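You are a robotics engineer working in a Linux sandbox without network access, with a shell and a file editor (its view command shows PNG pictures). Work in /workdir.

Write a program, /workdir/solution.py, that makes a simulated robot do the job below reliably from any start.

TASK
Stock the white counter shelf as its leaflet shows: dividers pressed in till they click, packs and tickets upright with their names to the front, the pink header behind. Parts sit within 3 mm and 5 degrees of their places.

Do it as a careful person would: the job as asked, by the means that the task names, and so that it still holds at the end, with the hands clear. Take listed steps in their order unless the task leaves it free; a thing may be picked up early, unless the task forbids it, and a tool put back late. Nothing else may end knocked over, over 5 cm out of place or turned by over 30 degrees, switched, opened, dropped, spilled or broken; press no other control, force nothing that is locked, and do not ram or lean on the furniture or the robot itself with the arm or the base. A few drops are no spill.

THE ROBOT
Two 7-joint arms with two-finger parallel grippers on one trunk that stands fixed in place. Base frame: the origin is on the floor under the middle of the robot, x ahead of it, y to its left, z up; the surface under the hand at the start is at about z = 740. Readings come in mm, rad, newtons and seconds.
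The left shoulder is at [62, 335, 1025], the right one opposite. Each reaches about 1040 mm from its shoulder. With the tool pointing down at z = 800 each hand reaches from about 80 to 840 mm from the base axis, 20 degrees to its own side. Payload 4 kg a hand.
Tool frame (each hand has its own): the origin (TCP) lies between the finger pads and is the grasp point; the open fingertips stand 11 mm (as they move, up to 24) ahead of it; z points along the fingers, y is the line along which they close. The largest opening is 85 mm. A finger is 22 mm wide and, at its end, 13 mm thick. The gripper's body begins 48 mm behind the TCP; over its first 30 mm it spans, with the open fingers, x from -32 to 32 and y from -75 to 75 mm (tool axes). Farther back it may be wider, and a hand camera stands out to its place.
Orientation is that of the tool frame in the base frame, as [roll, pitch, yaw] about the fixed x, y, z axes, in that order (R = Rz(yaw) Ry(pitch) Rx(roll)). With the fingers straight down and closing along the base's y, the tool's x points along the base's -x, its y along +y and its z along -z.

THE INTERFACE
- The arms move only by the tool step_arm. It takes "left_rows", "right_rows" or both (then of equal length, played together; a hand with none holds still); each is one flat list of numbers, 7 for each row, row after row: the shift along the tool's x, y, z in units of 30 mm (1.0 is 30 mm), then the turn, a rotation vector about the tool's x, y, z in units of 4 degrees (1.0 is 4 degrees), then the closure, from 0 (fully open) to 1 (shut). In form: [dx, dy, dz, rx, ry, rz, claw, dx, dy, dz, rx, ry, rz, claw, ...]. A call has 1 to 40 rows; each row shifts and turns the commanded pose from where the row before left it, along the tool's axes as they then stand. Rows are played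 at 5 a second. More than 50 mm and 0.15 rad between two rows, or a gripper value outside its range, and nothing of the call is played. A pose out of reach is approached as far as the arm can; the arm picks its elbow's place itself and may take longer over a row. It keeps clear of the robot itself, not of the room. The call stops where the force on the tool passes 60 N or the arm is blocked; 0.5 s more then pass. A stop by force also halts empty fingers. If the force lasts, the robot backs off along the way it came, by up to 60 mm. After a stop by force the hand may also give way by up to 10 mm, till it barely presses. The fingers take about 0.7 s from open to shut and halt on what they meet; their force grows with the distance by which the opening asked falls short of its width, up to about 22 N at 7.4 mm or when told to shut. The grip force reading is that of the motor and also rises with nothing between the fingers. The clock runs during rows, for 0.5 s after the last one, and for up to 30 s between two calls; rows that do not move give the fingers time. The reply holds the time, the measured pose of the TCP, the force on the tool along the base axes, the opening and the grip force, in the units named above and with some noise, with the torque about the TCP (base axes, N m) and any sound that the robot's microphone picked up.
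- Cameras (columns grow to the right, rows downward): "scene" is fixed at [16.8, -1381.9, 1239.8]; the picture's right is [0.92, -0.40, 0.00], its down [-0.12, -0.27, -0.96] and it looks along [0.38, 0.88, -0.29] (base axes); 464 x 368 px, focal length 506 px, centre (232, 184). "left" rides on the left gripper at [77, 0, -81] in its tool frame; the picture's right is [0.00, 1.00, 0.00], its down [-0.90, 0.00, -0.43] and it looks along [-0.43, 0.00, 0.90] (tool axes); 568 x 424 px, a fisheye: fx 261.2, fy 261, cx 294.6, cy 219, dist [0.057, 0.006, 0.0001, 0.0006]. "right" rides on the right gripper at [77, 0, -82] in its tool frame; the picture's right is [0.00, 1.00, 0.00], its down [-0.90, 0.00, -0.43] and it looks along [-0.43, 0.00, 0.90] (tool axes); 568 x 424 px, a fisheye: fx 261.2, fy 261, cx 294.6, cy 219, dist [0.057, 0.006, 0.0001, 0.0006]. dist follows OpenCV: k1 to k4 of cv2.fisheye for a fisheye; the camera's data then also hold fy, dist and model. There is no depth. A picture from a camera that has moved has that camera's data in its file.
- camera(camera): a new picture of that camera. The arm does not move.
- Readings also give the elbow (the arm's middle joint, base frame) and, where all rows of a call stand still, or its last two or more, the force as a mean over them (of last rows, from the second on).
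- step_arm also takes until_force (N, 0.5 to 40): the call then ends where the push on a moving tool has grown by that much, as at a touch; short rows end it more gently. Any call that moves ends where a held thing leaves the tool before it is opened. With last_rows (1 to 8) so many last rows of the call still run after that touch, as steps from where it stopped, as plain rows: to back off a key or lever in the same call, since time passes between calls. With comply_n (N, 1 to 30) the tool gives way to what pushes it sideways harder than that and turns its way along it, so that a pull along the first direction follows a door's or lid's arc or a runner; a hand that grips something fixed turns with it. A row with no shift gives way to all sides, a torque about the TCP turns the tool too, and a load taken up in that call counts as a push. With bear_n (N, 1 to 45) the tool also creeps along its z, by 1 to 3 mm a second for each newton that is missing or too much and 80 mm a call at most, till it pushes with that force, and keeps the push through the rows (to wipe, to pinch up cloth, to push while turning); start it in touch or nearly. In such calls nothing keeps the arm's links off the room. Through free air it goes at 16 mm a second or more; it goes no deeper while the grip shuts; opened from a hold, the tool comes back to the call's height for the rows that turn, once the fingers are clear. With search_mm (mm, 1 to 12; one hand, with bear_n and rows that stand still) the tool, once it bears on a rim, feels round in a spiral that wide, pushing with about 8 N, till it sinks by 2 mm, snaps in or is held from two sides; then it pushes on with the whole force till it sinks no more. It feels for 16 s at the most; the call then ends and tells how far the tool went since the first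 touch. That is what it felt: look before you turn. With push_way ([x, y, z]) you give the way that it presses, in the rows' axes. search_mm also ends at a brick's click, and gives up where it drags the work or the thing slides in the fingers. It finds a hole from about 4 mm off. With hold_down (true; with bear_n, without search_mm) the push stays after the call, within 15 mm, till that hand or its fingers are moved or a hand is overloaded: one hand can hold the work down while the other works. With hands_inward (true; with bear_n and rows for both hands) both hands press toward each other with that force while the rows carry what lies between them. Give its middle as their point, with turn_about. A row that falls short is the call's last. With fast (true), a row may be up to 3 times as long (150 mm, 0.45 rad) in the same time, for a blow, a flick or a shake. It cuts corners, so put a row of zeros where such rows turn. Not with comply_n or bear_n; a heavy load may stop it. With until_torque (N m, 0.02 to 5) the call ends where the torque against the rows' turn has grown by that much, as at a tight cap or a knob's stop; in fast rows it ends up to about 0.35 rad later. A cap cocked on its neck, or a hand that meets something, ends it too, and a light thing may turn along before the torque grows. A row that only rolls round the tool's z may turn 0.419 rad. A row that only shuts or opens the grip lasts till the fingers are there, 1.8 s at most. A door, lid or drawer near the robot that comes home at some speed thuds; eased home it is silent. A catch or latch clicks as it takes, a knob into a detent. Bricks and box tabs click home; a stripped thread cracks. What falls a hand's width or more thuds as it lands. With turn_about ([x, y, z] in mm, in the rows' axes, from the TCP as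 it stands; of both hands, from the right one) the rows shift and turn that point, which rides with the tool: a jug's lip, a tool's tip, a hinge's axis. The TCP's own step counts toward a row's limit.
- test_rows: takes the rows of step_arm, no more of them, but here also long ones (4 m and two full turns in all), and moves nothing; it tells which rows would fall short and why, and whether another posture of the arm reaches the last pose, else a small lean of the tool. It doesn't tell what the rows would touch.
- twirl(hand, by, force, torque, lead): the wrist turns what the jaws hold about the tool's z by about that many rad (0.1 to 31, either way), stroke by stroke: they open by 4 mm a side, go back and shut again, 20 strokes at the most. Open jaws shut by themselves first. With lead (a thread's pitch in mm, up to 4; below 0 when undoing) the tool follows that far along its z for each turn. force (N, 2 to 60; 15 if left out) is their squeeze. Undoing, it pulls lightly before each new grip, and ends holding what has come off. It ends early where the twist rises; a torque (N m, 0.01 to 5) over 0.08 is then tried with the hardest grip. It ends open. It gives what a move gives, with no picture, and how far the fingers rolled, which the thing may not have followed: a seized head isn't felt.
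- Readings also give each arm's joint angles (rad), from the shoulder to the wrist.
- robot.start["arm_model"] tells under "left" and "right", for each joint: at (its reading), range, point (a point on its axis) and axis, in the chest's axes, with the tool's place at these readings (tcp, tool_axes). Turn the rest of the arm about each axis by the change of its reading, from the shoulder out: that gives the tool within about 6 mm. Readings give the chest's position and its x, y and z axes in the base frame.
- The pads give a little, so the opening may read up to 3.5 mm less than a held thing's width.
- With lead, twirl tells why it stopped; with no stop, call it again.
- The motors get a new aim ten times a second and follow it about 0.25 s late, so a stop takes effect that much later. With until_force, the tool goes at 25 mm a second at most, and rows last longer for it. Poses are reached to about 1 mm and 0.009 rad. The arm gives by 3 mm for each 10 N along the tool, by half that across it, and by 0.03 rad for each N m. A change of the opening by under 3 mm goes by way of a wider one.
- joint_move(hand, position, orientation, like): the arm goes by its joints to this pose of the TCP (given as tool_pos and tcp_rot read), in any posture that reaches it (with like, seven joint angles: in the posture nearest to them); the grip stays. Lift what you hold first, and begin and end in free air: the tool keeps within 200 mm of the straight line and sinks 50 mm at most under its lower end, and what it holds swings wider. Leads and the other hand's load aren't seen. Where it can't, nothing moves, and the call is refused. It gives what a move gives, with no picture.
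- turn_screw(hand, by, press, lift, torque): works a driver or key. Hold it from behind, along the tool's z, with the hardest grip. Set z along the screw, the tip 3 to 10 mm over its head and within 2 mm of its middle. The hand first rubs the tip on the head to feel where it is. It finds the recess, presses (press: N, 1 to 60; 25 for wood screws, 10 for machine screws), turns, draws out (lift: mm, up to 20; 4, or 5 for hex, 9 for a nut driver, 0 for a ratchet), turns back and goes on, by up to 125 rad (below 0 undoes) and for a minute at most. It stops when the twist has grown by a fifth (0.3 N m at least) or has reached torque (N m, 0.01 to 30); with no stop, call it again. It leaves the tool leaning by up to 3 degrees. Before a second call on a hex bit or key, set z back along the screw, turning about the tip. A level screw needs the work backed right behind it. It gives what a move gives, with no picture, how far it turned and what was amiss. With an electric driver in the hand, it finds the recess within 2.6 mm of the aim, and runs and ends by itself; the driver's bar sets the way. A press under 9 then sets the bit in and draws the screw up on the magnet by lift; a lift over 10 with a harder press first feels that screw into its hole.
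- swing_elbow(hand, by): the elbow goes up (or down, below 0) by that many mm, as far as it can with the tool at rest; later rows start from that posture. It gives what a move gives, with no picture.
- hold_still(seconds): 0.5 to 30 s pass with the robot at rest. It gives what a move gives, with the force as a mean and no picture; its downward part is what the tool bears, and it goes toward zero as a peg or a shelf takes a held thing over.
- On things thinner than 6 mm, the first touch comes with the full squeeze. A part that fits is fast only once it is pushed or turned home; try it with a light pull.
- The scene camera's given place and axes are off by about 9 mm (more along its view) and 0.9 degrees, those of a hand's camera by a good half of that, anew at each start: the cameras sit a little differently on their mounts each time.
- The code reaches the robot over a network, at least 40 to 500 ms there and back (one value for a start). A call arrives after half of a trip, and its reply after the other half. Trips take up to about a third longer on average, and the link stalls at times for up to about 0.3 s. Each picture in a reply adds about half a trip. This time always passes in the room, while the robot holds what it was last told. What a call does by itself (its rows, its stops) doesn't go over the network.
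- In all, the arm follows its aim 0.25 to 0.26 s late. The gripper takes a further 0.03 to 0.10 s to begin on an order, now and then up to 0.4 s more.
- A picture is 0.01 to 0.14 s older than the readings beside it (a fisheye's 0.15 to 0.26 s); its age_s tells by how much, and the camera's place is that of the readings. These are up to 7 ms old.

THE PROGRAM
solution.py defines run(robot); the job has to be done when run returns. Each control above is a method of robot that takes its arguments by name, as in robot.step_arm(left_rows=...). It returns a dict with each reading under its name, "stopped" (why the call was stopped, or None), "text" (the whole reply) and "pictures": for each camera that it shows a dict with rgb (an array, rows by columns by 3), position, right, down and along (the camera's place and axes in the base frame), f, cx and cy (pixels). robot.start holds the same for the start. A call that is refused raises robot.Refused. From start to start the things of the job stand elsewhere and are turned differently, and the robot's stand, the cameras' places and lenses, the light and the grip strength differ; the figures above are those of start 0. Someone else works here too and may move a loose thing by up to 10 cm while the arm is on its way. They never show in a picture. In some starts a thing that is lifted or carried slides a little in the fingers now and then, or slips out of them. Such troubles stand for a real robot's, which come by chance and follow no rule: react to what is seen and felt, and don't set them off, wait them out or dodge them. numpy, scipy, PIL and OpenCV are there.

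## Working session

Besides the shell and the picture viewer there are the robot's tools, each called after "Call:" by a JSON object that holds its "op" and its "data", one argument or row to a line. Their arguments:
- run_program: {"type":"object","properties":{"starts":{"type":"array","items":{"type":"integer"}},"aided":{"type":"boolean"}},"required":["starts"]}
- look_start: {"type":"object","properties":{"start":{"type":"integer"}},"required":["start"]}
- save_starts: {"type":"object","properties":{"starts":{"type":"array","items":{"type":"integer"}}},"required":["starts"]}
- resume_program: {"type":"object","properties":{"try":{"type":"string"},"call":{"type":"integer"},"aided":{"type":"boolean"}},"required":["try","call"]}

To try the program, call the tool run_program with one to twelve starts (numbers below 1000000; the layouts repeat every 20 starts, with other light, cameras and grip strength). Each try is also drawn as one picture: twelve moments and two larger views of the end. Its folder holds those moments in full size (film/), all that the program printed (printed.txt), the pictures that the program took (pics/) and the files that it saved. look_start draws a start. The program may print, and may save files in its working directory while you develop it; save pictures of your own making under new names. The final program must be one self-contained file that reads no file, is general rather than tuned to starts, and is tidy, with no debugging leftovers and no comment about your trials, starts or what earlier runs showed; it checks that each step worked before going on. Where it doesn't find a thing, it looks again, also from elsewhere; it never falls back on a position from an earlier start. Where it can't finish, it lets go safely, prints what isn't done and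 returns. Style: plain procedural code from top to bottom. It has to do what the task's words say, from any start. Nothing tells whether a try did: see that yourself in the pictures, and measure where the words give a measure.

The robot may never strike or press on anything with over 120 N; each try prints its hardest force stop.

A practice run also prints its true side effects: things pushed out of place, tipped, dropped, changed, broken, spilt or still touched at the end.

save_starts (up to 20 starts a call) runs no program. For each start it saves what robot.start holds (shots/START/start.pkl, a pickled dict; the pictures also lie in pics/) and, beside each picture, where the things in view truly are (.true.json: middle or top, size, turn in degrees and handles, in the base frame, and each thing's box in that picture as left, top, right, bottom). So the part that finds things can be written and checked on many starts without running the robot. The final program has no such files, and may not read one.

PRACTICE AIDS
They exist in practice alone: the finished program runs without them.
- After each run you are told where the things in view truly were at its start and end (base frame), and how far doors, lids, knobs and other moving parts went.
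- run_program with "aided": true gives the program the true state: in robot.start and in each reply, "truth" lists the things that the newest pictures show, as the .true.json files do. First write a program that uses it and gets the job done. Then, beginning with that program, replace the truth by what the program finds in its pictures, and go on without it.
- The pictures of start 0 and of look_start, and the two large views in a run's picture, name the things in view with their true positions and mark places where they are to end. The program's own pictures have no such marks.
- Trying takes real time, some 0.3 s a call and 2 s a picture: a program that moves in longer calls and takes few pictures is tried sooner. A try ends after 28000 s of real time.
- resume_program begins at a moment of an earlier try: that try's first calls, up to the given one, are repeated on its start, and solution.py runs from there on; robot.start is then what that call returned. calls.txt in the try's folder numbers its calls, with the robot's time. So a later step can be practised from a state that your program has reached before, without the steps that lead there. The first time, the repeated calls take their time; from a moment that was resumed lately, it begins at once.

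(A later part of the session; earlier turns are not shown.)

```bash
cd /workdir; cat dev/p2_see.py
```

```text
# Shapes. A box is its lowest and its highest corner. The shelf's frame lies on the table under the
# middle of its lanes, a part's frame in its middle; x is the width, y points to the back, z up.

TABLE = 740.0
LANES = {'white': -144.0, 'yellow': -48.0, 'blue': 48.0, 'black': 144.0}
CORNERS = np.array([[x, y, z] for x in (0, 1) for y in (0, 1) for z in (0, 1)])


def box(x0, x1, y0, y1, z0, z1):
    return np.array([[x0, y0, z0], [x1, y1, z1]], float)


def centred(*size):
    return np.outer([-0.5, 0.5], size)


def grown(b, by):
    return b + np.outer([-1, 1], np.ones(3) * by)


def corners(b):
    return b[0] + CORNERS * (b[1] - b[0])


def lattice(b, step):
    """Points that fill a box up to its faces."""
    axes = [np.linspace(low, high, int(np.ceil((high - low) / step)) + 1) for low, high in b.T]
    return np.stack(np.meshgrid(*axes), -1).reshape(-1, 3)


def frame_of(b, step):
    """Points along a box's twelve edges."""
    points = lattice(b, step)
    return points[(np.isclose(points, b[0]) | np.isclose(points, b[1])).sum(1) >= 2]


def pillow():
    """Points on a pack: a box with round edges and slightly bulging sides."""
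    half, radius = np.array([37.3, 21.6, 35.7]), 9.5
    p = np.sin(lattice(centred(2, 2, 2), 0.17) * np.pi / 2)
    p = p[abs(p).max(1) > 0.999] * half
    core = np.clip(p, radius - half, half - radius)
    p = core + radius * unit(p - core)
    return p * (1 - (p / half) ** 2 @ [[0, 0.035, 0], [0.04, 0, 0], [0, 0.075, 0]])


def blade():
    arc = np.radians(np.arange(0, 91, 18))
    side = np.r_[[[59, -18]], np.c_[48 + 11 * np.cos(arc), 15 + 11 * np.sin(arc)]]
    return np.array([[x, sign * y, z] for x in (-1.5, 1.5) for sign in (-1, 1) for y, z in side])


SHELF_WALLS = [box(-196, 196, -80.5, 73.5, 0, 10), box(-196, 196, -66.5, -62.5, 0, 28),
               box(-196, -192, -66.5, 62.5, 0, 60), box(192, 196, -66.5, 62.5, 0, 60),
               box(-196, 196, 62.5, 73.5, 0, 75), box(-93.7, 93.7, 62.5, 73.5, 0, 91)]
SHELF_WALLS += [box(u - 31.4, u + 31.4, -79.9, -70.1, 0, 22) for u in LANES.values()]
SHELF_SLOTS = [box(-91.2, 91.2, 64.8, 71.2, 75, 91)]
SHELF_SLOTS += [box(u - 28.8, u + 28.8, -77.3, -72.7, 11, 22) for u in LANES.values()]
SHELF_BOXES = SHELF_WALLS + [box(-192, 192, -62.5, 62.5, 0, 20)]

SIZE = {'divider': (12, 123, 52), 'pack': (84, 44, 71.5), 'ticket': (56, 3, 36), 'header': (180, 4, 62)}
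PIECES = {'divider': [blade(), corners(box(-6, 6, -61.5, 61.5, -26, -18))],
          'pack': [pillow()],
          'ticket': [corners(centred(*SIZE['ticket']))],
          'header': [corners(centred(*SIZE['header']))],
          'shelf': [corners(b) for b in SHELF_BOXES]}
BOXES = {kind: [np.array([p.min(0), p.max(0)]) for p in pieces] for kind, pieces in PIECES.items()}
BOXES.update({'pack': [centred(*SIZE['pack'])], 'table': [box(-2000, 2000, -2000, 2000, -50, 0)],
              'leaflet': [box(-210, 210, -3, 6, z, z + 39) for z in range(0, 310, 39)],
              'ticket rack': [box(-31.5, 31.5, -5, 5, -26, -6), box(-52, 52, -18, 18, -26, -18)],
              'header rack': [box(-93, 93, -5.5, 5.5, -39, -15), box(-106, 106, -18, 18, -39, -31)]})
CORE = {'divider': (5, 120, 52), 'pack': (72, 41, 68), 'ticket': (56, 3, 36), 'header': (180, 4, 62),
        'shelf': (392, 150, 56)}
STRIPE = np.array([[-34, -15.6, 34.7], [34, -15.6, 34.7], [34, -9.8, 35.7], [-34, -9.8, 35.7]])
CHANCE = np.random.default_rng(0)
SEEDS = 9000


def fingertip(width):
    """How far the fingertips stand ahead of the TCP at this opening."""
    return 24.3 - 57 * (1 - np.sqrt(1 - ((width / 2 - 6) / 57) ** 2))


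def gripper_boxes(width):
    """Boxes in the tool frame that hold the fingers, their links and the gripper's body."""
    w, tip = width / 2, fingertip(width)
    side = [box(-11, 11, w, w + 13, tip - 20, tip), box(-11, 11, w, w + 16, tip - 40, tip - 20),
            box(-14, 14, w, w + 32, tip - 58, tip - 40), box(-20, 20, 0.6 * w, w + 10, tip - 75, tip - 45),
            box(-20, 20, 12, 72, -100, tip - 66)]
    return side + [b[::-1] * [0, -1, 0] + b * [1, 0, 1] for b in side] + [box(-38, 38, -45, 45, -150, -72)]


# Pictures. Colours are told apart by log(R/G), log(G/B) and log brightness, all taken against the
# table's wood; each shade has a middle and a spread.

SHADES = [('wood', (0, 0, 0), (0.06, 0.08, 0.45)), ('wood', (0.12, 0.12, -0.8), (0.06, 0.1, 0.45)),
          ('white', (-0.22, -0.35, 0.55), (0.08, 0.08, 0.35)), ('white', (-0.2, -0.32, -0.02), (0.08, 0.08, 0.22)),
          ('black', (-0.2, -0.32, -0.88), (0.1, 0.1, 0.32)), ('black', (-0.07, -0.12, -1.25), (0.08, 0.11, 0.33)),
          ('blue', (-0.66, -0.63, 0.15), (0.14, 0.09, 0.5)), ('yellow', (-0.1, 0.38, 0.2), (0.05, 0.14, 0.5)),
          ('pink', (0.55, -0.62, 0.1), (0.22, 0.13, 0.5)), ('teal', (-0.7, -0.28, -0.1), (0.2, 0.07, 0.5)),
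          ('orange', (0.2, 0.03, 0.25), (0.06, 0.1, 0.35)), ('ochre', (0.04, 0.39, 0.05), (0.04, 0.12, 0.4))]
GREYS = ['white', 'black']
STRIPES = {'white': 'orange', 'yellow': 'ochre', 'blue': 'white', 'black': 'teal'}


def tones(picture):
    r, g, b = np.log(cv2.GaussianBlur(picture['rgb'].astype(np.float32), (0, 0), 0.6) + 6).transpose(2, 0, 1)
    return np.dstack([r - g, g - b, (r + g + b) / 3])


def look(hand):
    picture = robot.camera(camera=hand)['pictures'][hand]
    pose = shift(*picture['position'])
    pose[:3, :3] = Rotation.from_matrix(np.c_[picture['right'], picture['down'], picture['along']]).as_matrix()
    tone = tones(picture)
    view = {'hand': hand, 'pose': pose, 'picture': picture, 'tones': tone, 'tool': tool(hand), 'opening': opening(hand)}
    if hand not in wood_tone:
        wood_tone[hand] = np.median(tone[(abs(tone[..., :2] - [0.28, 0.42]) < [0.2, 0.24]).all(2)], 0)
    odds = {}
    for colour, middle, spread in SHADES:
        distance = (((tone - np.float32(wood_tone[hand] + middle)) / np.float32(spread)) ** 2).sum(2)
        odds[colour] = odds.get(colour, 0) + (1 + distance / 6) ** -5
    total = sum(odds.values())
    view['shares'] = {colour: (255 * odd / total).astype(np.uint8) for colour, odd in odds.items()}
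    return view


def share(view, colours):
    """For each pixel, how likely it is to be of one of these colours."""
    return sum(view['shares'][colour].astype(np.float32) for colour in colours) / 255


def eye(view):
    return view['pose'] @ mount[view['hand']]


def project(view, points, camera=None):
    picture = view['picture']
    p = apply(inv(eye(view) if camera is None else camera), points)
    r = np.hypot(p[..., 0], p[..., 1]) + 1e-9
    angle = np.arctan2(r, p[..., 2])
    scale = angle * np.polyval([*picture['dist'][::-1], 1], angle ** 2) / r
    return p[..., :2] * scale[..., None] * [picture['f'], picture['fy']] + [picture['cx'] - 0.5, picture['cy'] - 0.5]


def sample(image, pixels, mode=cv2.INTER_LINEAR):
    return cv2.remap(image, pixels.astype(np.float32), None, mode)


def crosses(points, origins, boxes):
    """Which of the segments from the points to the origins pass through a box."""
    way = origins - points + 1e-9
    hit = np.zeros(way.shape[:-1], bool)
    for low, high in boxes:
        a, b = (low - points) / way, (high - points) / way
        enter, leave = np.minimum(a, b).max(-1), np.maximum(a, b).min(-1)
        hit |= (leave > np.maximum(enter, 0)) & (enter < 1)
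    return hit


def hidden(points, origin, pose, boxes, margin):
    return crosses(apply(inv(pose), points), apply(inv(pose), origin), [grown(b, margin) for b in boxes])


def cover(mask, view, pose, boxes):
    """Clears the pixels of the mask in which these boxes appear."""
    for b in boxes:
        pixels = project(view, apply(pose, frame_of(b, 25)))
        cv2.fillConvexPoly(mask, cv2.convexHull(np.round(pixels).astype(np.int32)), 0)


def clear_pixels(view):
    """A mask of the pixels that show neither the gripper nor the dark rim of the lens."""
    if 'clear' not in view:
        picture = view['picture']
        mask = np.zeros(picture['rgb'].shape[:2], np.uint8)
        cv2.circle(mask, (round(picture['cx']), round(picture['cy'])), round(1.12 * picture['f']), 1, -1)
        cover(mask, view, view['tool'], gripper_boxes(view['opening']))
        view['clear'] = cv2.erode(mask, np.ones((5, 5), np.uint8), borderValue=0)
    return view['clear']


# Fitting shapes to the edges in pictures.

def along_ring(ring, step):
    """Points along a closed chain of corners, each with the chain's direction there."""
    ways = np.roll(ring, -1, 0) - ring
    lengths = norm(ways, axis=1) + 1e-9
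    ends = np.cumsum(lengths)
    s = np.arange(step / 2, ends[-1], step)
    k = np.searchsorted(ends, s)
    ways = ways[k] / lengths[k, None]
    return ring[k] + (s - ends[k] + lengths[k])[:, None] * ways, ways


def outline(kind, origin, step):
    """Points on a shape's outline as seen from the origin, with the shape to their left."""
    found = []
    for i, piece in enumerate(PIECES[kind]):
        rays = piece - origin
        ahead = (rays / norm(rays, axis=1, keepdims=True)).mean(0)
        first = np.cross(ahead, np.eye(3)[abs(ahead).argmin()])
        flat = rays @ np.c_[first, np.cross(ahead, first)] / (rays @ ahead).clip(1e-3)[:, None]
        hull = cv2.convexHull(flat.astype(np.float32), clockwise=True, returnPoints=False)[:, 0]
        points, ways = along_ring(piece[hull], step)
        outward = np.cross(points - origin, ways)
        beside = points + 0.7 * outward / (norm(outward, axis=1, keepdims=True) + 1e-9)
        free = ~crosses(origin + 9 * (beside - origin), origin, BOXES[kind][:i] + BOXES[kind][i + 1:])
        found.append((points[free], ways[free]))
    return tuple(np.concatenate(a) for a in zip(*found))


def shelf_rims(origin):
    """Points on those upper edges of the shelf that show from the origin, with the top face to their left."""
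    rims = [along_ring(corners(b)[[3, 7, 5, 1]], 5) for b in SHELF_SLOTS]
    for b in SHELF_WALLS:
        points, ways = along_ring(corners(b)[[1, 5, 7, 3]], 5)
        beside = points + np.cross(ways, [0, 0, 1]) - [0, 0, 0.5]
        free = ~crosses(beside, beside + 0.01, SHELF_BOXES)
        rims.append((points[free], ways[free]))
    points, ways = (np.concatenate(a) for a in zip(*rims))
    shown = ~crosses(points, origin, [grown(b, -0.25) for b in SHELF_BOXES])
    return points[shown], ways[shown]


def find_edges(view, image, pose, points, ways, reach):
    """Looks across each predicted edge point for the picture's edge; in a one-channel image, for a rising one.

    Gives the points for which one was found, their edge pixels, the directions across them, and how
    many points were in view."""
    pixels = project(view, apply(pose, points))
    along = project(view, apply(pose, points + ways)) - pixels
    along /= norm(along, axis=1, keepdims=True) + 1e-9
    across = along[:, ::-1] * [1, -1]
    steps = np.arange(-4 * reach - 2, 4 * reach + 3) / 4
    lines = pixels[:, None] + steps[:, None] * across[:, None]
    if not len(lines):
        return points, pixels, across, 0
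    values = sum(sample(image, lines + k * along[:, None], cv2.INTER_CUBIC) for k in (-1, 0, 1)) / 3
    change = values[:, 4:] - values[:, :-4]
    strength = change if image.ndim == 2 else norm(change, axis=2) / np.sqrt(3)
    k = strength[:, 1:-1].argmax(1) + 1
    before, peak, after = (strength[np.arange(len(k)), k + i] for i in (-1, 0, 1))
    offset = steps[k + 2] + 0.125 * (before - after) / (before - 2 * peak + after - 1e-9)
    seen = sample(clear_pixels(view), lines, cv2.INTER_NEAREST).all(1)
    found = seen & (peak > 4) & (peak > before) & (peak >= after)
    return points[found], (pixels + offset[:, None] * across)[found], across[found], seen.sum()


def solve(errors, start, give, scale):
    """Robust least squares; give tells how far each unknown may be expected to lie from zero."""
    x, free = np.array(start, float), np.flatnonzero(give)
    prior = (0.7 / np.asarray(give, float)[free]) ** 2
    for _ in range(4):
        e = errors(x)
        J = np.array([(errors(x + 1e-5 * d) - e) / 1e-5 for d in np.eye(len(x))[free]]).T
        weighted = J.T / (1 + (e / scale) ** 2)
        x[free] -= np.linalg.solve(weighted @ J + np.diag(prior), weighted @ e + prior * x[free])
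    return x, errors(x)


def edge_errors(matches, pose, mounted=None):
    return np.concatenate([((project(view, apply(pose, points), mounted if mounted is None else view['pose'] @ mounted) - pixels)
                            * across).sum(1) for view, points, pixels, across, _ in matches])


def in_the_way(view, points, others):
    """Which of the points lie behind one of the other things, or next to its outline."""
    origin = eye(view)[:3, 3]
    blocked = np.zeros(len(points), bool)
    for other in others:
        if norm(other['pose'][:2, 3] - points[:, :2], axis=1).min(initial=1e9) < 320:
            blocked |= hidden(points + 2 * unit(origin - points), origin, other['pose'], BOXES[other['kind']], 1.0)
    return blocked


def fit_shelf(views, guess, others=(), calibrate=False, doubt=30.0):
    """Fits the shelf's pose, known to within doubt, to one hand's views; with calibrate, also how that camera sits.

    The outline against the wood gives the rough fit, the rims the fine one."""
    hand, x = views[0]['hand'], np.zeros(12)
    mounted = mount[hand]
    give = np.r_[np.multiply([1, 1, 0, 0, 0, 0.004], doubt), np.multiply([3, 3, 5, 0.007, 0.007, 0.007], calibrate)]
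    for rough, reach in ((True, 20), (True, 10), (True, 5), (False, 3), (False, 3), (False, 2), (False, 1.5)):
        pose, matches = guess @ twist(x), []
        for view in views:
            origin = apply(inv(pose), eye(view)[:3, 3])
            if rough:
                points, ways = outline('shelf', origin, 4)
                image = -20 * share(view, ['wood'])
            else:
                points, ways = shelf_rims(origin)
                image = view['picture']['rgb'][..., 2].astype(np.float32)
            shown = ~in_the_way(view, apply(pose, points), others)
            matches.append((view, *find_edges(view, image, pose, points[shown], ways[shown], reach)))
        if sum(len(match[1]) for match in matches) < 30:
            return guess, 0.0
        x, e = solve(lambda x: edge_errors(matches, guess @ twist(x), mounted @ twist(x[6:])), x, give, 0.25 * reach)
        mount[hand] = mounted @ twist(x[6:])
        for view in views * calibrate:
            view.pop('clear', None)
    return guess @ twist(x), (abs(e) < 1).sum() / sum(match[-1] for match in matches)


def colours_of(part):
    """The colours that a part's body may show in the light or in the shade, its own first; a ticket's back is grey."""
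    own = list(LANES) if part['colour'] == 'mixed' else [part['colour']]
    return own + [grey for grey in GREYS if part['kind'] in ('divider', 'ticket') and grey not in own]


def likeness(view, colours):
    """As share; but in front of the shelf, white tells nothing of a part whose own colour is another."""
    beside = np.ones(view['picture']['rgb'].shape[:2], np.uint8)
    if 'white' in colours[1:]:
        cover(beside, view, shelf['pose'], SHELF_BOXES)
    return share(view, colours) - share(view, ['white']) * (1 - beside)


def crease(kind, origin):
    """Points on the edge where a card's face meets its top; it lies close to the outline and is easily taken for it."""
    half = np.divide(SIZE[kind], 2)
    edge = lattice(box(-1, 1, 1, 1, 1, 1) * half * [1, np.sign(origin[1]), 1], 2.5)
    shown = np.full(len(edge), origin[2] > half[2] and abs(origin[1]) > 0.2 * norm(origin))
    return edge[shown], np.tile([1.0, 0, 0], (shown.sum(), 1))


def fit_part(part, views, guess, give, others=(), within=12, about=None):
    """Fits a part's outline to the views, from within so many pixels: first to its colour, then to edges of any kind.

    Give is its freedom along and about the base's axes, or those of about. Gives the pose and the share of
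    the outline that lies on an edge."""
    about = shift(*guess[:3, 3]) if about is None else about
    x, rest = np.zeros(6), inv(about) @ guess
    stripe = [STRIPES[part['colour']]] if part['kind'] == 'pack' else []
    for reach in [reach for reach in (12, 7, 4.5, 4, 3, 2, 1.5) if reach <= within]:
        pose, matches = about @ twist(x) @ rest, []
        for view in views:
            origin = apply(inv(pose), eye(view)[:3, 3])
            contours = [(*outline(part['kind'], origin, 2.5), colours_of(part) + stripe)]
            if stripe and unit(origin - STRIPE[0])[2] > 0.4:
                contours.append((*along_ring(STRIPE, 1.5), stripe))
            if within <= 2:
                contours.append((*crease(part['kind'], origin), None))
            for points, ways, colours in contours:
                shown = ~in_the_way(view, apply(pose, points), others)
                image = 20 * likeness(view, colours) if reach > 4 else view['picture']['rgb'].astype(np.float32)
                matches.append((view, *find_edges(view, image, pose, points[shown], ways[shown], reach)))
        if sum(len(match[1]) for match in matches) < 12:
            return guess, 0.0
        x, e = solve(lambda x: edge_errors(matches, about @ twist(x) @ rest), x, give, 0.3 * reach)
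    return about @ twist(x) @ rest, (abs(e) < 1).sum() / sum(match[-1] for match in matches)


# Searching by colour. A pose scores by how much more of the colour lies inside its outline than around it.

def colour_maps(colours, views, others):
    """For each view where these colours are, and which pixels count: not those of known things of such colour."""
    maps = []
    for view in views:
        counts = clear_pixels(view).copy()
        for other in others:
            if other['colour'] in (colours[:1] if other['kind'] == 'shelf' else colours + ['mixed']):
                cover(counts, view, other['pose'], [grown(b, 1.5) for b in BOXES[other['kind']]])
        maps.append((view, np.dstack([likeness(view, colours) * counts, counts])))
    return maps


def mean_colour(maps, poses, points, half=None):
    """The colour's mean at these points for each pose, and in how many views they show.

    With half, the points lie on the edges of a box of that half size, and only its outline counts."""
    placed, total = apply_each(poses, points), np.zeros((len(poses), 2))
    for view, image in maps:
        values = sample(image, project(view, placed))
        if half is not None:
            origin = np.einsum('nij,ni->nj', poses[:, :3, :3], eye(view)[:3, 3] - poses[:, :3, 3])
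            facing = np.isclose(abs(points), half) & (np.sign(points) * origin[:, None] > half)
            values *= (facing.sum(2) == 1)[..., None]
        total += values.mean(1)
    return total[:, 0] / (total[:, 1] + 1e-6), total[:, 1]


def contrast(maps, kind, poses):
    core = centred(*CORE[kind])
    step = max(CORE[kind]) / 4
    inside, shown = mean_colour(maps, poses, lattice(core * 0.88, step))
    around, _ = mean_colour(maps, poses, frame_of(grown(core, 5), step), core[1] + 5)
    return (inside - around) * np.minimum(1, shown / min(2.0, 0.7 * len(maps)))


def climb(scoring, pose, loose, spreads):
    """Moves a pose over the table while its score grows; if loose, also up and down and out of level. Gives score and pose."""
    for spread in spreads:
        for _ in range(3):
            steps = CHANCE.normal(size=(81, 6)) * spread * np.array([1, 1, loose, loose / 40, loose / 40, 1 / 40])
            steps[0] = 0
            tries = np.tile(pose, (len(steps), 1, 1))
            tries[:, :3, 3] += steps[:, :3]
            tries[:, :3, :3] = Rotation.from_rotvec(steps[:, 3:]).as_matrix() @ pose[:3, :3]
            scores = scoring(tries)
            pose = tries[scores.argmax()]
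            if scores.max() < scores[0] + 0.02:
                break
    return scores.max(), pose


def search(kind, maps, spots, rests, loose=False, count=4):
    """The best matching poses, with their scores, among these ways to rest on these spots."""
    seeds = []
    for height in {round(rest[2, 3], 1) for rest in rests}:
        centres = np.array([shift(x, y, z + height) for x, y, z in spots])
        colour, shown = mean_colour(maps, centres, corners(centred(2, 2, 2)))
        around, _ = mean_colour(maps, centres, frame_of(centred(1.4, 1.4, 0) * max(CORE[kind]), max(CORE[kind]) / 2))
        likely = np.argsort((around / 2 - colour) * np.minimum(1, shown / min(2.0, 0.7 * len(maps))))[:SEEDS // len(rests)]
        seeds += [centres[likely] @ shift(z=-height) @ rest for rest in rests if round(rest[2, 3], 1) == height]
    seeds = np.concatenate(seeds)
    scoring = partial(contrast, maps, kind)
    scores, found = scoring(seeds), []
    for _ in range(count):
        pose = seeds[scores.argmax()]
        scores[(norm(seeds[:, :3, 3] - pose[:3, 3], axis=1) < 20) & (abs(seeds[:, :3, :3] * pose[:3, :3]).sum(1).min(1) > 0.8)] = -1
        lengthwise = np.array([shift(*np.eye(3)[np.argmax(CORE[kind])] * step) for step in range(-60, 61, 4)])
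        slid = climb(scoring, pose, loose, (5, 3.5))[1] @ lengthwise
        found.append(climb(scoring, slid[scoring(slid).argmax()], loose, (2.5, 1.5, 1)))
    return sorted(found, key=lambda item: -item[0])


def stripe_scores(part, views, poses):
    """How much more of its stripe's colour a pack has on the stripe than beside it, in each of these similar poses."""
    above = [view for view in views if unit(apply(inv(poses[0]), eye(view)[:3, 3]) - STRIPE[0])[2] > 0.25]
    maps = colour_maps([STRIPES[part['colour']]], above, [])
    line = lattice(box(-30, 30, -14, -11.5, 35.3, 35.3), 2.5)
    return mean_colour(maps, poses, line)[0] - mean_colour(maps, poses @ shift(y=8), line)[0]


# Print. The upper part of a front face is sampled on a grid, given in fractions of the part's size.

FACE = np.dstack(np.broadcast_arrays(np.linspace(-0.43, 0.43, 49), -0.5, np.linspace(0.42, -0.14, 21)[:, None]))


def showing(part, pose, views):
    """The views that show a part's front in this pose, the best first."""
    points, found = apply(pose, FACE[::4, ::6].reshape(-1, 3) * CORE[part['kind']]), []
    for view in views:
        origin = apply(inv(pose), eye(view)[:3, 3])
        clear = sample(clear_pixels(view), project(view, points[None]), cv2.INTER_NEAREST)[0] > 0
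        if unit(origin)[1] < -0.2 and (clear & ~in_the_way(view, points, [other for other in parts if other is not part])).mean() > 0.85:
            found.append((origin[1] / norm(origin) ** 3, view))
    return [view for _, view in sorted(found, key=lambda item: item[0])]


def face_tones(kind, view, poses):
    points = apply_each(poses, FACE.reshape(-1, 3) * CORE[kind])
    return sample(view['tones'], project(view, points)).reshape(-1, *FACE.shape)


def lettering(tone):
    return gaussian_filter(tone[..., 2], 1.2, axes=(-2, -1)) - gaussian_filter(tone[..., 2], 6, axes=(-2, -1))


def print_match(part, pose, views, unseen=0.0):
    """How well the print that a part shows about this pose agrees with the print that it showed at first.

    A faint pattern counts for little. The header has the same print on its back."""
    sides = [pose, pose @ HALF_TURN][:1 + (part['kind'] == 'header')]
    seen = [lettering(face_tones(part['kind'], view, side[None])[0]) for side in sides for view in showing(part, side, views)]
    known = lettering(part['face'])[2:-2, 2:-2]
    return max((cv2.matchTemplate(letters, known, cv2.TM_CCOEFF_NORMED).max() * min(1, 2 * letters.std() / known.std())
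                for letters in seen), default=unseen)


def print_scores(part, views, poses):
    """As print_match, but at exactly these poses, and as the mean of views that all show the face."""
    seen = lettering(np.array([face_tones(part['kind'], view, poses) for view in views])).reshape(len(views), len(poses), -1)
    return (unit(seen) @ unit(lettering(part['face']).ravel())).mean(0)


def search_print(part, views, anchor):
    """The likeliest poses of a ticket that stands or leans near the anchor, found by its print in each view.

    One view tells the line of sight; along it, the ticket is put on each height that can bear it there."""
    grid = np.dstack(np.broadcast_arrays(np.arange(-130, 131), 0, np.arange(65, -66, -1)[:, None]))
    hits, poses = [], []
    for view, angle, lean in product(views, range(-30, 31, 15), range(-75, 46, 15)):
        plane, origin = anchor @ turn('z', angle) @ turn('x', lean), eye(view)[:3, 3]
        if unit(apply(inv(plane), origin))[1] < -0.25:
            pixels = project(view, apply(plane, grid))
            scores = cv2.matchTemplate(lettering(sample(view['tones'], pixels)), lettering(part['face']), cv2.TM_CCOEFF_NORMED)
            coloured = cv2.blur(sample(view['shares'][part['colour']] * clear_pixels(view), pixels), FACE.shape[1::-1], anchor=(0, 0))
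            _, score, _, (column, row) = cv2.minMaxLoc(scores * (coloured[:scores.shape[0], :scores.shape[1]] > 70))
            hits.append((score, origin, plane @ shift(*grid[row, column] - FACE[0, 0] * CORE['ticket'])))
    for (_, origin, pose), height in product(sorted(hits, key=lambda hit: -hit[0])[:3], (0, 10.5, 21)):
        sight = apply(pose, FACE.mean((0, 1)) * CORE['ticket']) - origin
        poses.append(shift(*sight * (TABLE + height - bottom('ticket', pose)) / sight[2]) @ pose)
    note('print hits', np.array(sorted([hit[0] for hit in hits])[::-1][:5]))
    return poses
```

```bash
cd /workdir; sed -n 1,340p dev/p5_job.py
```

```text
# Gripping.

# For each kind: the turn that lays the fingers' line across the part, its width there, the room that the
# open fingers may leave, and places for the TCP in the part's frame with the tool's lean, the best first.
GRIPS = {'divider': (90, 3.0, (20, 11), [(0, 0, 22, 0), (0, 20, 22, 0), (0, -20, 22, 0), (0, 0, 22, 15), (0, 0, 22, -15)]),
         'pack': (0, 43.5, (18, 10, 5), [(0, 0, 38, 0), (18, 0, 38, 0), (-18, 0, 38, 0), (0, 0, 38, 15), (0, 0, 38, -15)]),
         'ticket': (90, 56.0, (9,), [(0, -3.5, 18, 0), (0, -3.5, 27, 0), (0, -8, 18, 0)]),
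         'header': (0, 4.0, (20, 9), [(0, 0, 24, 0), (0, 0, 38, 0)] + [(x, 0, z, 0) for x in (24, -24, 48, -48) for z in (24, 38)])}
# How far from its middle a fallen part may be taken so that there is room for the other hand.
ASIDE = {'divider': (40, 29, 50), 'pack': (26,), 'ticket': (0,), 'header': (50, 72)}
HOVER = {'divider': 40, 'pack': 36, 'ticket': 36, 'header': 44}


def has_fallen(pose):
    return upward_axis(pose)[2] == 0


def upright_grips(kind):
    """Ways to hold a part from its top. A grip has the tool's pose in the part's frame, and the reverse once it is held."""
    across, width, spares, points = GRIPS[kind]
    grips = []
    for (i, (x, y, z, lean)), (j, spare), half in product(enumerate(points), enumerate(spares), (0, 180)):
        T = shift(x, y, z) @ turn('z', across + half) @ DOWN @ turn('y', lean * (-1 if half else 1))
        grips.append({'pose': T, 'held': inv(T), 'width': width, 'opening': width + spare, 'slack': 0, 'cost': 0.3 * i + 0.15 * j})
    return grips


def side_grips(kind, pose, offsets):
    """Ways to take a fallen part across its height, rather with the fingers level, to which the part then turns.

    At a thin part the fingertips go down to what it lies on."""
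    up, width, grips = upward_axis(pose), SIZE[kind][2], []
    along, lean = np.cross(up, [0, 0, 1]), np.arctan2(pose[2, 2], pose[2, :3] @ up)
    thickness, length = abs(up) @ CORE[kind], abs(along) @ CORE[kind]
    for k, frame in enumerate([twist(np.r_[0, 0, 0, along * lean]), np.eye(4)]):
        level = (box_corners(kind, inv(frame)) @ up).min() - 1 if thickness < 10 else thickness / 2 - 20
        for (i, offset), spare, side, half in product(enumerate(offsets), (12, 6), (-1, 1), (-1, 1)):
            T = shift(*up * (level + fingertip(width + spare)) + along * side * offset * (length > 50))
            T[:3, :3] = np.c_[along * half, [0, 0, half], -up]
            grips.append({'pose': frame @ T, 'held': inv(T), 'width': width, 'opening': width + spare,
                          'slack': (4 + 14 * k * abs(lean)) * (thickness < 10), 'cost': 0.2 * i + 0.6 * (spare < 12) + 1.5 * k})
    return grips


def end_grips(pose):
    """Ways to take a ticket by its two ends with the fingers straight down, however far it leans."""
    width, rest, grips = SIZE['ticket'][0], levelled(pose), []
    rest[2, 3] += bottom('ticket', pose) - bottom('ticket', rest)
    edge = apply(pose, lattice(box(0, 0, 0, 0, -18, 18), 2)) - [0, 0, width / 2 * abs(pose[2, 0])]
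    level = max(edge[:, 2].min() - 2.5, edge[:, 2].max() - 16)
    edge = edge[edge[:, 2] > level, :2]
    for offset, half in product((0, 6, -6, 12, -12), (90, -90)):
        T = pointing_down(*edge.mean(0), level + fingertip(width + 9), np.degrees(np.arctan2(pose[1, 0], pose[0, 0])) + half) @ shift(offset)
        if abs(offset) < 7 + norm(edge[0] - edge[-1]) / 2 and abs(pose[2, 0]) < 0.35:
            grips.append({'pose': inv(pose) @ T, 'held': inv(T) @ rest, 'width': width, 'opening': width + 9,
                          'slack': 4, 'cost': abs(offset) / 20 - 2})
    return grips


def usable_grips(hand, part, pose, grips):
    """Those of the grips that this hand can reach and has room for with the part in this pose, each with a score."""
    kind, others, usable = part['kind'], all_but(part), []
    for grip in grips:
        T = pose @ grip['pose']
        if tilt(T) > 125 and reaches(hand, T, T @ shift(z=-HOVER[kind])):
            room = min(room_for(width, [T @ shift(z=-grip['slack'] - fingertip(width) + fingertip(grip['opening']))], others)
                       for width in (grip['opening'], grip['width']))
            failures = sum(max(apart(T, blocked)) < 5 for blocked in part['blocked'])
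            score = min(room, 4) + 0.02 * min(room, 30) + 5 - grip['cost'] - 0.002 * abs(wrist_turn(hand, T)) - 2 * failures
            if room > -2 and score > 0:
                usable.append({**grip, 'hand': hand, 'score': score})
    return usable


def next_grip(part, pose):
    """The best grip for the part's next step, with the goal, or None.

    The right hand takes an upright part for its seat; the left hand takes a fallen one, without a goal, to pass it over."""
    kind, choices = part['kind'], []
    if has_fallen(pose):
        choices = [(grip['score'], grip, None) for grip in usable_grips('left', part, pose, side_grips(kind, pose, ASIDE[kind]))]
    else:
        for grip, seat in product(usable_grips('right', part, pose, upright_grips(kind)), seats(part)):
            end = seat @ inv(grip['held'])
            if reaches('right', end, shift(z=30) @ end):
                choices.append((grip['score'] - 0.002 * abs(wrist_turn('right', end)) - 0.003 * apart(pose, seat)[1], grip, seat))
    return max(choices, key=lambda choice: choice[0])[1:] if choices else None


def best_fit(part, views, guesses, give, within=4, about=None):
    """The best of the fine fits from several guesses; the first has a small lead."""
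    fits = [fit_part(part, views, guess, give, all_but(part), within, about) for guess in guesses]
    note('fits', np.array([f[1] for f in fits]))
    return max(fits, key=lambda fit: fit[1] + 0.08 * (fit is fits[0]))


def look_before_grip(hand, part, grip):
    """Brings the open hand just over the part and measures where it is now."""
    kind = part['kind']
    make_way_for(hand)
    set_opening(hand, grip['opening'])
    for _ in range(3):
        before = part['pose']
        travel(hand, before @ grip['pose'] @ shift(z=-HOVER[kind]))
        views, across = [look(hand)], (before @ grip['pose'])[:2, 0 if kind == 'ticket' else 1]
        guesses = [shift(*across * step) @ before for step in (0, 3, -3)]
        if in_the_way(views[0], box_corners(kind, before), all_but(part)).mean() > 0.8:
            pose, quality = before, 1
        elif kind == 'pack':
            pose, quality = fit_part(part, views, before, ON_THE_LEVEL, all_but(part))
        elif kind == 'header' and not has_fallen(before):
            pose, quality = best_fit(part, views, guesses, [0.7, 5, 0, 0, 0, 0.05], about=before)
        else:
            pose, quality = best_fit(part, views, guesses, ON_THE_LEVEL)
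            if kind == 'ticket' and tilt(pose) < 10:
                pose = fit_card(part, views, pose)[0]
        note('hover', name(part), (inv(before) @ pose)[:3, 3], heading(inv(before) @ pose), quality, truth_error(part, pose))
        if quality < 0.5:
            raise Mishap(f'the {name(part)} is not where it was')
        part['pose'] = pose
        if max(apart(pose, before)) < 3.5:
            return


def holds(hand, width):
    return max(0.5 * width, width - 5) < opening(hand) < width + 4


def check_held(part):
    part['pose'] = tool(part['hand']) @ part['held']
    if not holds(part['hand'], part['width']):
        raise Mishap(f'the {name(part)} is not in the fingers')


def close_on(hand, part, grip):
    """Goes the last way to the grip and shuts the fingers; gives the part's pose in the tool frame."""
    T = part['pose'] @ grip['pose']
    if not feel(hand, T, 5, 2 if grip['slack'] else 4):
        settle(hand, T)
    elif apart(tool(hand), T)[0] > grip['slack'] + 1:
        part['blocked'].append(T)
        raise Mishap(f'the fingers met something at the {name(part)}')
    set_opening(hand, 0)
    off = inv(tool(hand)) @ T
    note('closed', name(part), hand, off[:3, 3], opening(hand), reading[hand + '_ft_force'])
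    if not holds(hand, grip['width']):
        part['blocked'].append(T)
        set_opening(hand, min(opening(hand) + 9, grip['opening']))
        raise Mishap(f'the fingers missed the {name(part)}')
    return twist([off[0, 3], 0, off[2, 3], 0, rotvec(off)[1], 0]) @ grip['held']


def pick_up(part, grip, goal):
    hand = grip['hand']
    look_before_grip(hand, part, grip)
    part.update(held=close_on(hand, part, grip), hand=hand, goal=goal, width=grip['width'],
                sure=tilt(part['pose']) < 0.5, pressed=False, blocked=[])
    check_held(part)


def carry(part, goal):
    move(part['hand'], *route(part, goal), speed=30)
    check_held(part)


def let_go(part):
    """Opens the fingers a little and draws them back off the part."""
    check_held(part)
    hand, part['hand'] = part['hand'], None
    set_opening(hand, part['width'] + (4.5 if part['kind'] == 'pack' else 9))
    move(hand, tool(hand) @ shift(z=-38), speed=6)


def set_down(part, pose):
    """Lowers the part until it stands; it may have slid down in the fingers on its way."""
    hand, aim = part['hand'], pose @ inv(part['held'])
    if not feel(hand, shift(z=13) @ aim, 5, 3):
        settle(hand, shift(z=13) @ aim, 0.6)
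    touched = feel(hand, shift(z=-7) @ aim, 3, 1)
    gap = tool(hand)[2, 3] - aim[2, 3]
    note('set down', touched, (inv(pose) @ tool(hand) @ part['held'])[:3, 3], truth_error(part, pose))
    if not touched or gap > 22:
        raise Mishap(f'the {name(part)} does not stand where it should')
    part['held'] = inv(tool(hand)) @ shift(z=-gap) @ tool(hand) @ part['held']
    let_go(part)


def free_poses(part):
    """Poses in which the part would rest on the bare table within easy reach of the next hand; near and roomy ones first."""
    kind, heights, found = part['kind'], skyline(all_but(part)), []
    spots = lattice(work_area, 15)
    spots = spots[abs(norm(spots[:, :2] - SHOULDER['left' if has_fallen(part['pose']) else 'right'][:2], axis=1) - 490) < 190]
    for angle, margin in product((0, 30, -30, 60, -60, 90, -90), (32, 14)):
        rest = turn('z', angle) @ shift(*-part['pose'][:3, 3]) @ levelled(part['pose'])
        rest = shift(z=-bottom(kind, rest)) @ rest
        free = spots[beneath(heights, box_corners(kind, rest), margin)[tuple(map_cells(spots).T)] < 1]
        found += [(norm(spot - part['pose'][:3, 3]) + 0.3 * abs(angle) - 8 * margin, shift(*spot) @ rest) for spot in free]
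    return [pose for _, pose in sorted(found, key=lambda item: item[0])[:400:2]]


def free_goal(part, grips):
    """One of these grips with a pose on the table that it can bring the part to, for a better grip there; or None."""
    for goal in free_poses(part) if grips else []:
        for grip in grips:
            T = goal @ inv(grip['held'])
            if reaches(grip['hand'], T, shift(z=40) @ T) and room_for(grip['opening'], [shift(z=7) @ T], all_but(part)) > 0:
                if next_grip(part, goal):
                    return grip, goal
                break
    return None


def choose_free_goal(part):
    """Gives the held part a goal on the table, from where it can be taken anew."""
    choice = free_goal(part, [{'hand': part['hand'], 'held': part['held'], 'opening': part['width'] + 9}])
    if not choice:
        raise Mishap(f'there is no room for the {name(part)}')
    part.update(goal=choice[1], sure=False)


def put_aside(part):
    """Sets the part down on the table; one that did not stand upright before is then looked at anew."""
    carry(part, shift(z=25) @ part['goal'])
    set_down(part, part['goal'])
    if not part['sure']:
        find_again(part)


def drag(part, way):
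    """Presses the shut fingertips lightly on the part's top and draws it along."""
    middle = part['pose'][:2, 3]
    points = apply(part['pose'], np.concatenate([lattice(b, 4) for b in BOXES[part['kind']]]))
    height = points[norm(points[:, :2] - middle, axis=1) < 15, 2].max() + fingertip(0)
    choices = [(-1, None, None)]
    for hand, yaw in product(HANDS, range(0, 360, 45)):
        T = pointing_down(*middle, height, heading(shelf['pose']) + yaw)
        room = room_for(0, [shift(*fraction * way) @ T for fraction in (0, 0.5, 1)], all_but(part))
        if room > 0 and reaches(hand, T, shift(*way) @ T, shift(z=30) @ T):
            choices.append((min(room, 8) + 3 * (hand == 'right') + (yaw % 90 == 0) - abs(wrist_turn(hand, T)) / 160, hand, T))
    _, hand, top = max(choices, key=lambda choice: choice[0])
    if not hand:
        raise Mishap(f'no hand can get at the {name(part)}')
    make_way_for(hand)
    set_opening(hand, 0)
    travel(hand, shift(z=14) @ top)
    settle(hand, shift(z=14) @ top)
    if not feel(hand, shift(z=-10) @ top, 2.5, 2):
        raise Mishap(f'the {name(part)} is not where it was')
    start = tool(hand)
    take(robot.step_arm(**{hand + '_rows': rows_through(hand, way_through(hand, [shift(*way) @ start], 3))}, bear_n=3, comply_n=8))
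    note('dragged', name(part), way, (start - top)[:3, 3], (tool(hand) - start)[:3, 3], reading[hand + '_ft_force'], truth_now(part))
    move(hand, shift(z=25) @ tool(hand), speed=6)
    part['pose'] = shift(*way) @ part['pose']


def way_out(part):
    """The shift over the table that takes the part into the open without running it into anything, or None.

    A standing divider can only be drawn lengthwise; a standing card only by its face, which lays it down."""
    kind, pose = part['kind'], part['pose']
    solid = (skyline(all_but(part)) > bottom(kind, pose) - TABLE + 4).astype(np.uint8)
    gaps = MAP_CELL * (cv2.distanceTransform(1 - solid, cv2.DIST_L2, 3) - cv2.distanceTransform(solid, cv2.DIST_L2, 3))
    points = apply(pose, frame_of(centred(*SIZE[kind]), 6))
    angles = range(0, 360, 30) if kind == 'pack' or tilt(pose) > 10 else (90, 270)
    choices = []
    for angle, length in product(angles, (12, 24, 40, 60)):
        way = length * turn('z', heading(pose) + angle)[:3, 0]
        passed = gaps[tuple(map_cells(points + np.linspace(0, 1, 21)[:, None, None] * way).T)].clip(max=30).T
        end = (pose[:3, 3] + way)[:2]
        astray = norm(end - end.clip(*work_area[:, :2]))
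        if passed.min() > min(passed[0].min(), 6) - 4:
            choices.append((passed[-1].min() + passed[-1].mean() - 0.1 * length - 0.7 * astray, way))
    return max(choices, key=lambda choice: choice[0])[1] if choices else None


def take_hold(part):
    """Picks the part up for its next step or else for a better spot on the table; a hemmed-in part is first drawn out."""
    kind, pose = part['kind'], part['pose']
    direct = not (kind == 'ticket' and part['blocked']) if has_fallen(pose) else tilt(pose) < (0.5 if kind == 'pack' else 45)
    choice = next_grip(part, pose) if direct else None
    if not choice:
        grips = side_grips(kind, pose, sorted({0, ASIDE[kind][0] / 2, *ASIDE[kind]})) if has_fallen(pose) else upright_grips(kind)
        grips += end_grips(pose) if kind == 'ticket' else []
        grips = [grip for hand in HANDS for grip in usable_grips(hand, part, pose, grips)]
        choice = free_goal(part, sorted(grips, key=lambda grip: -grip['score'])[:24])
    way = way_out(part) if not choice or len(part['blocked']) > 1 else None
    if way is not None:
        part['blocked'].clear()
        drag(part, way)
        find_again(part)
    elif choice:
        pick_up(part, *choice)
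    else:
        raise Mishap(f'no hand can take the {name(part)}')


def room_on_way(part, goals):
    """How near the hand and the part that it holds come to other things on the way through these poses of the tool."""
    poses = way_through(part['hand'], goals, 25)
    load = np.array([apply(T @ part['held'], frame_of(centred(*SIZE[part['kind']]), 15)) for T in poses])
    return min(room_for(FULL_OPENING, poses, all_but(part)), clearance(load.reshape(-1, 3), all_but(part)))


def offer(part):
    """Holds the part out with the left hand, leaning toward the right one; gives the grip that this can take."""
    left = inv(part['held'])
    grips = sorted(upright_grips(part['kind']), key=lambda grip: grip['cost'] - min(apart(grip['pose'], left)[0], 58))
    grips = [grip for grip in grips if np.allclose(grip['pose'][:3, 3], grips[0]['pose'][:3, 3]) and grip['cost'] == grips[0]['cost']]
    pose = shift(max(420, shelf['pose'][0, 3] - 140), -20, TABLE + 110)
    carry(part, shift(*(pose - part['pose'])[:3, 3]) @ part['pose'])
    for height, azimuth in product((110, 150, 200), (0, -20, 20, -40, 40)):
        ways = apply(turn('z', azimuth), [[0, -1, -1], [0, 1, -1]])
        pose[2, 3], pose[:3, :3] = TABLE + height, Rotation.align_vectors(unit(ways), [left[:3, 2], [0, 0, -1]])[0].as_matrix()
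        stops = shift(z=pose[2, 3] - part['pose'][2, 3]) @ tool('left'), pose @ left
        if not (reaches('left', *stops) and room_on_way(part, stops) > 10 and can_move('left', *stops)):
            continue
        for grip in sorted(grips, key=lambda grip: abs(wrist_turn('right', pose @ grip['pose']))):
            T = pose @ grip['pose']
            if room_for(FULL_OPENING, [T], all_but(part)) > 12 and reaches('right', T):
                move('left', *stops, speed=25)
                check_held(part)
                if can_move('right', T @ shift(z=-80), T):
                    note('meeting', pose[:3, 3], azimuth, grip['pose'][:3, 3], wrist_turn('left', stops[1]), wrist_turn('right', T))
                    return grip
    raise Mishap(f'the hands cannot pass the {name(part)}')


def hand_over(part):
    """Passes a fallen part from the left hand to the right, which takes it by its top and turns it upright."""
    make_way_for('left')
    wound_up.add('left')
    grip = offer(part)
    set_opening('right', grip['opening'])
    clear = part['pose'] @ grip['pose'] @ shift(z=-80)
    travel('right', clear)
    wound_up.add('right')
    try:
        held = close_on('right', part, grip)
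```

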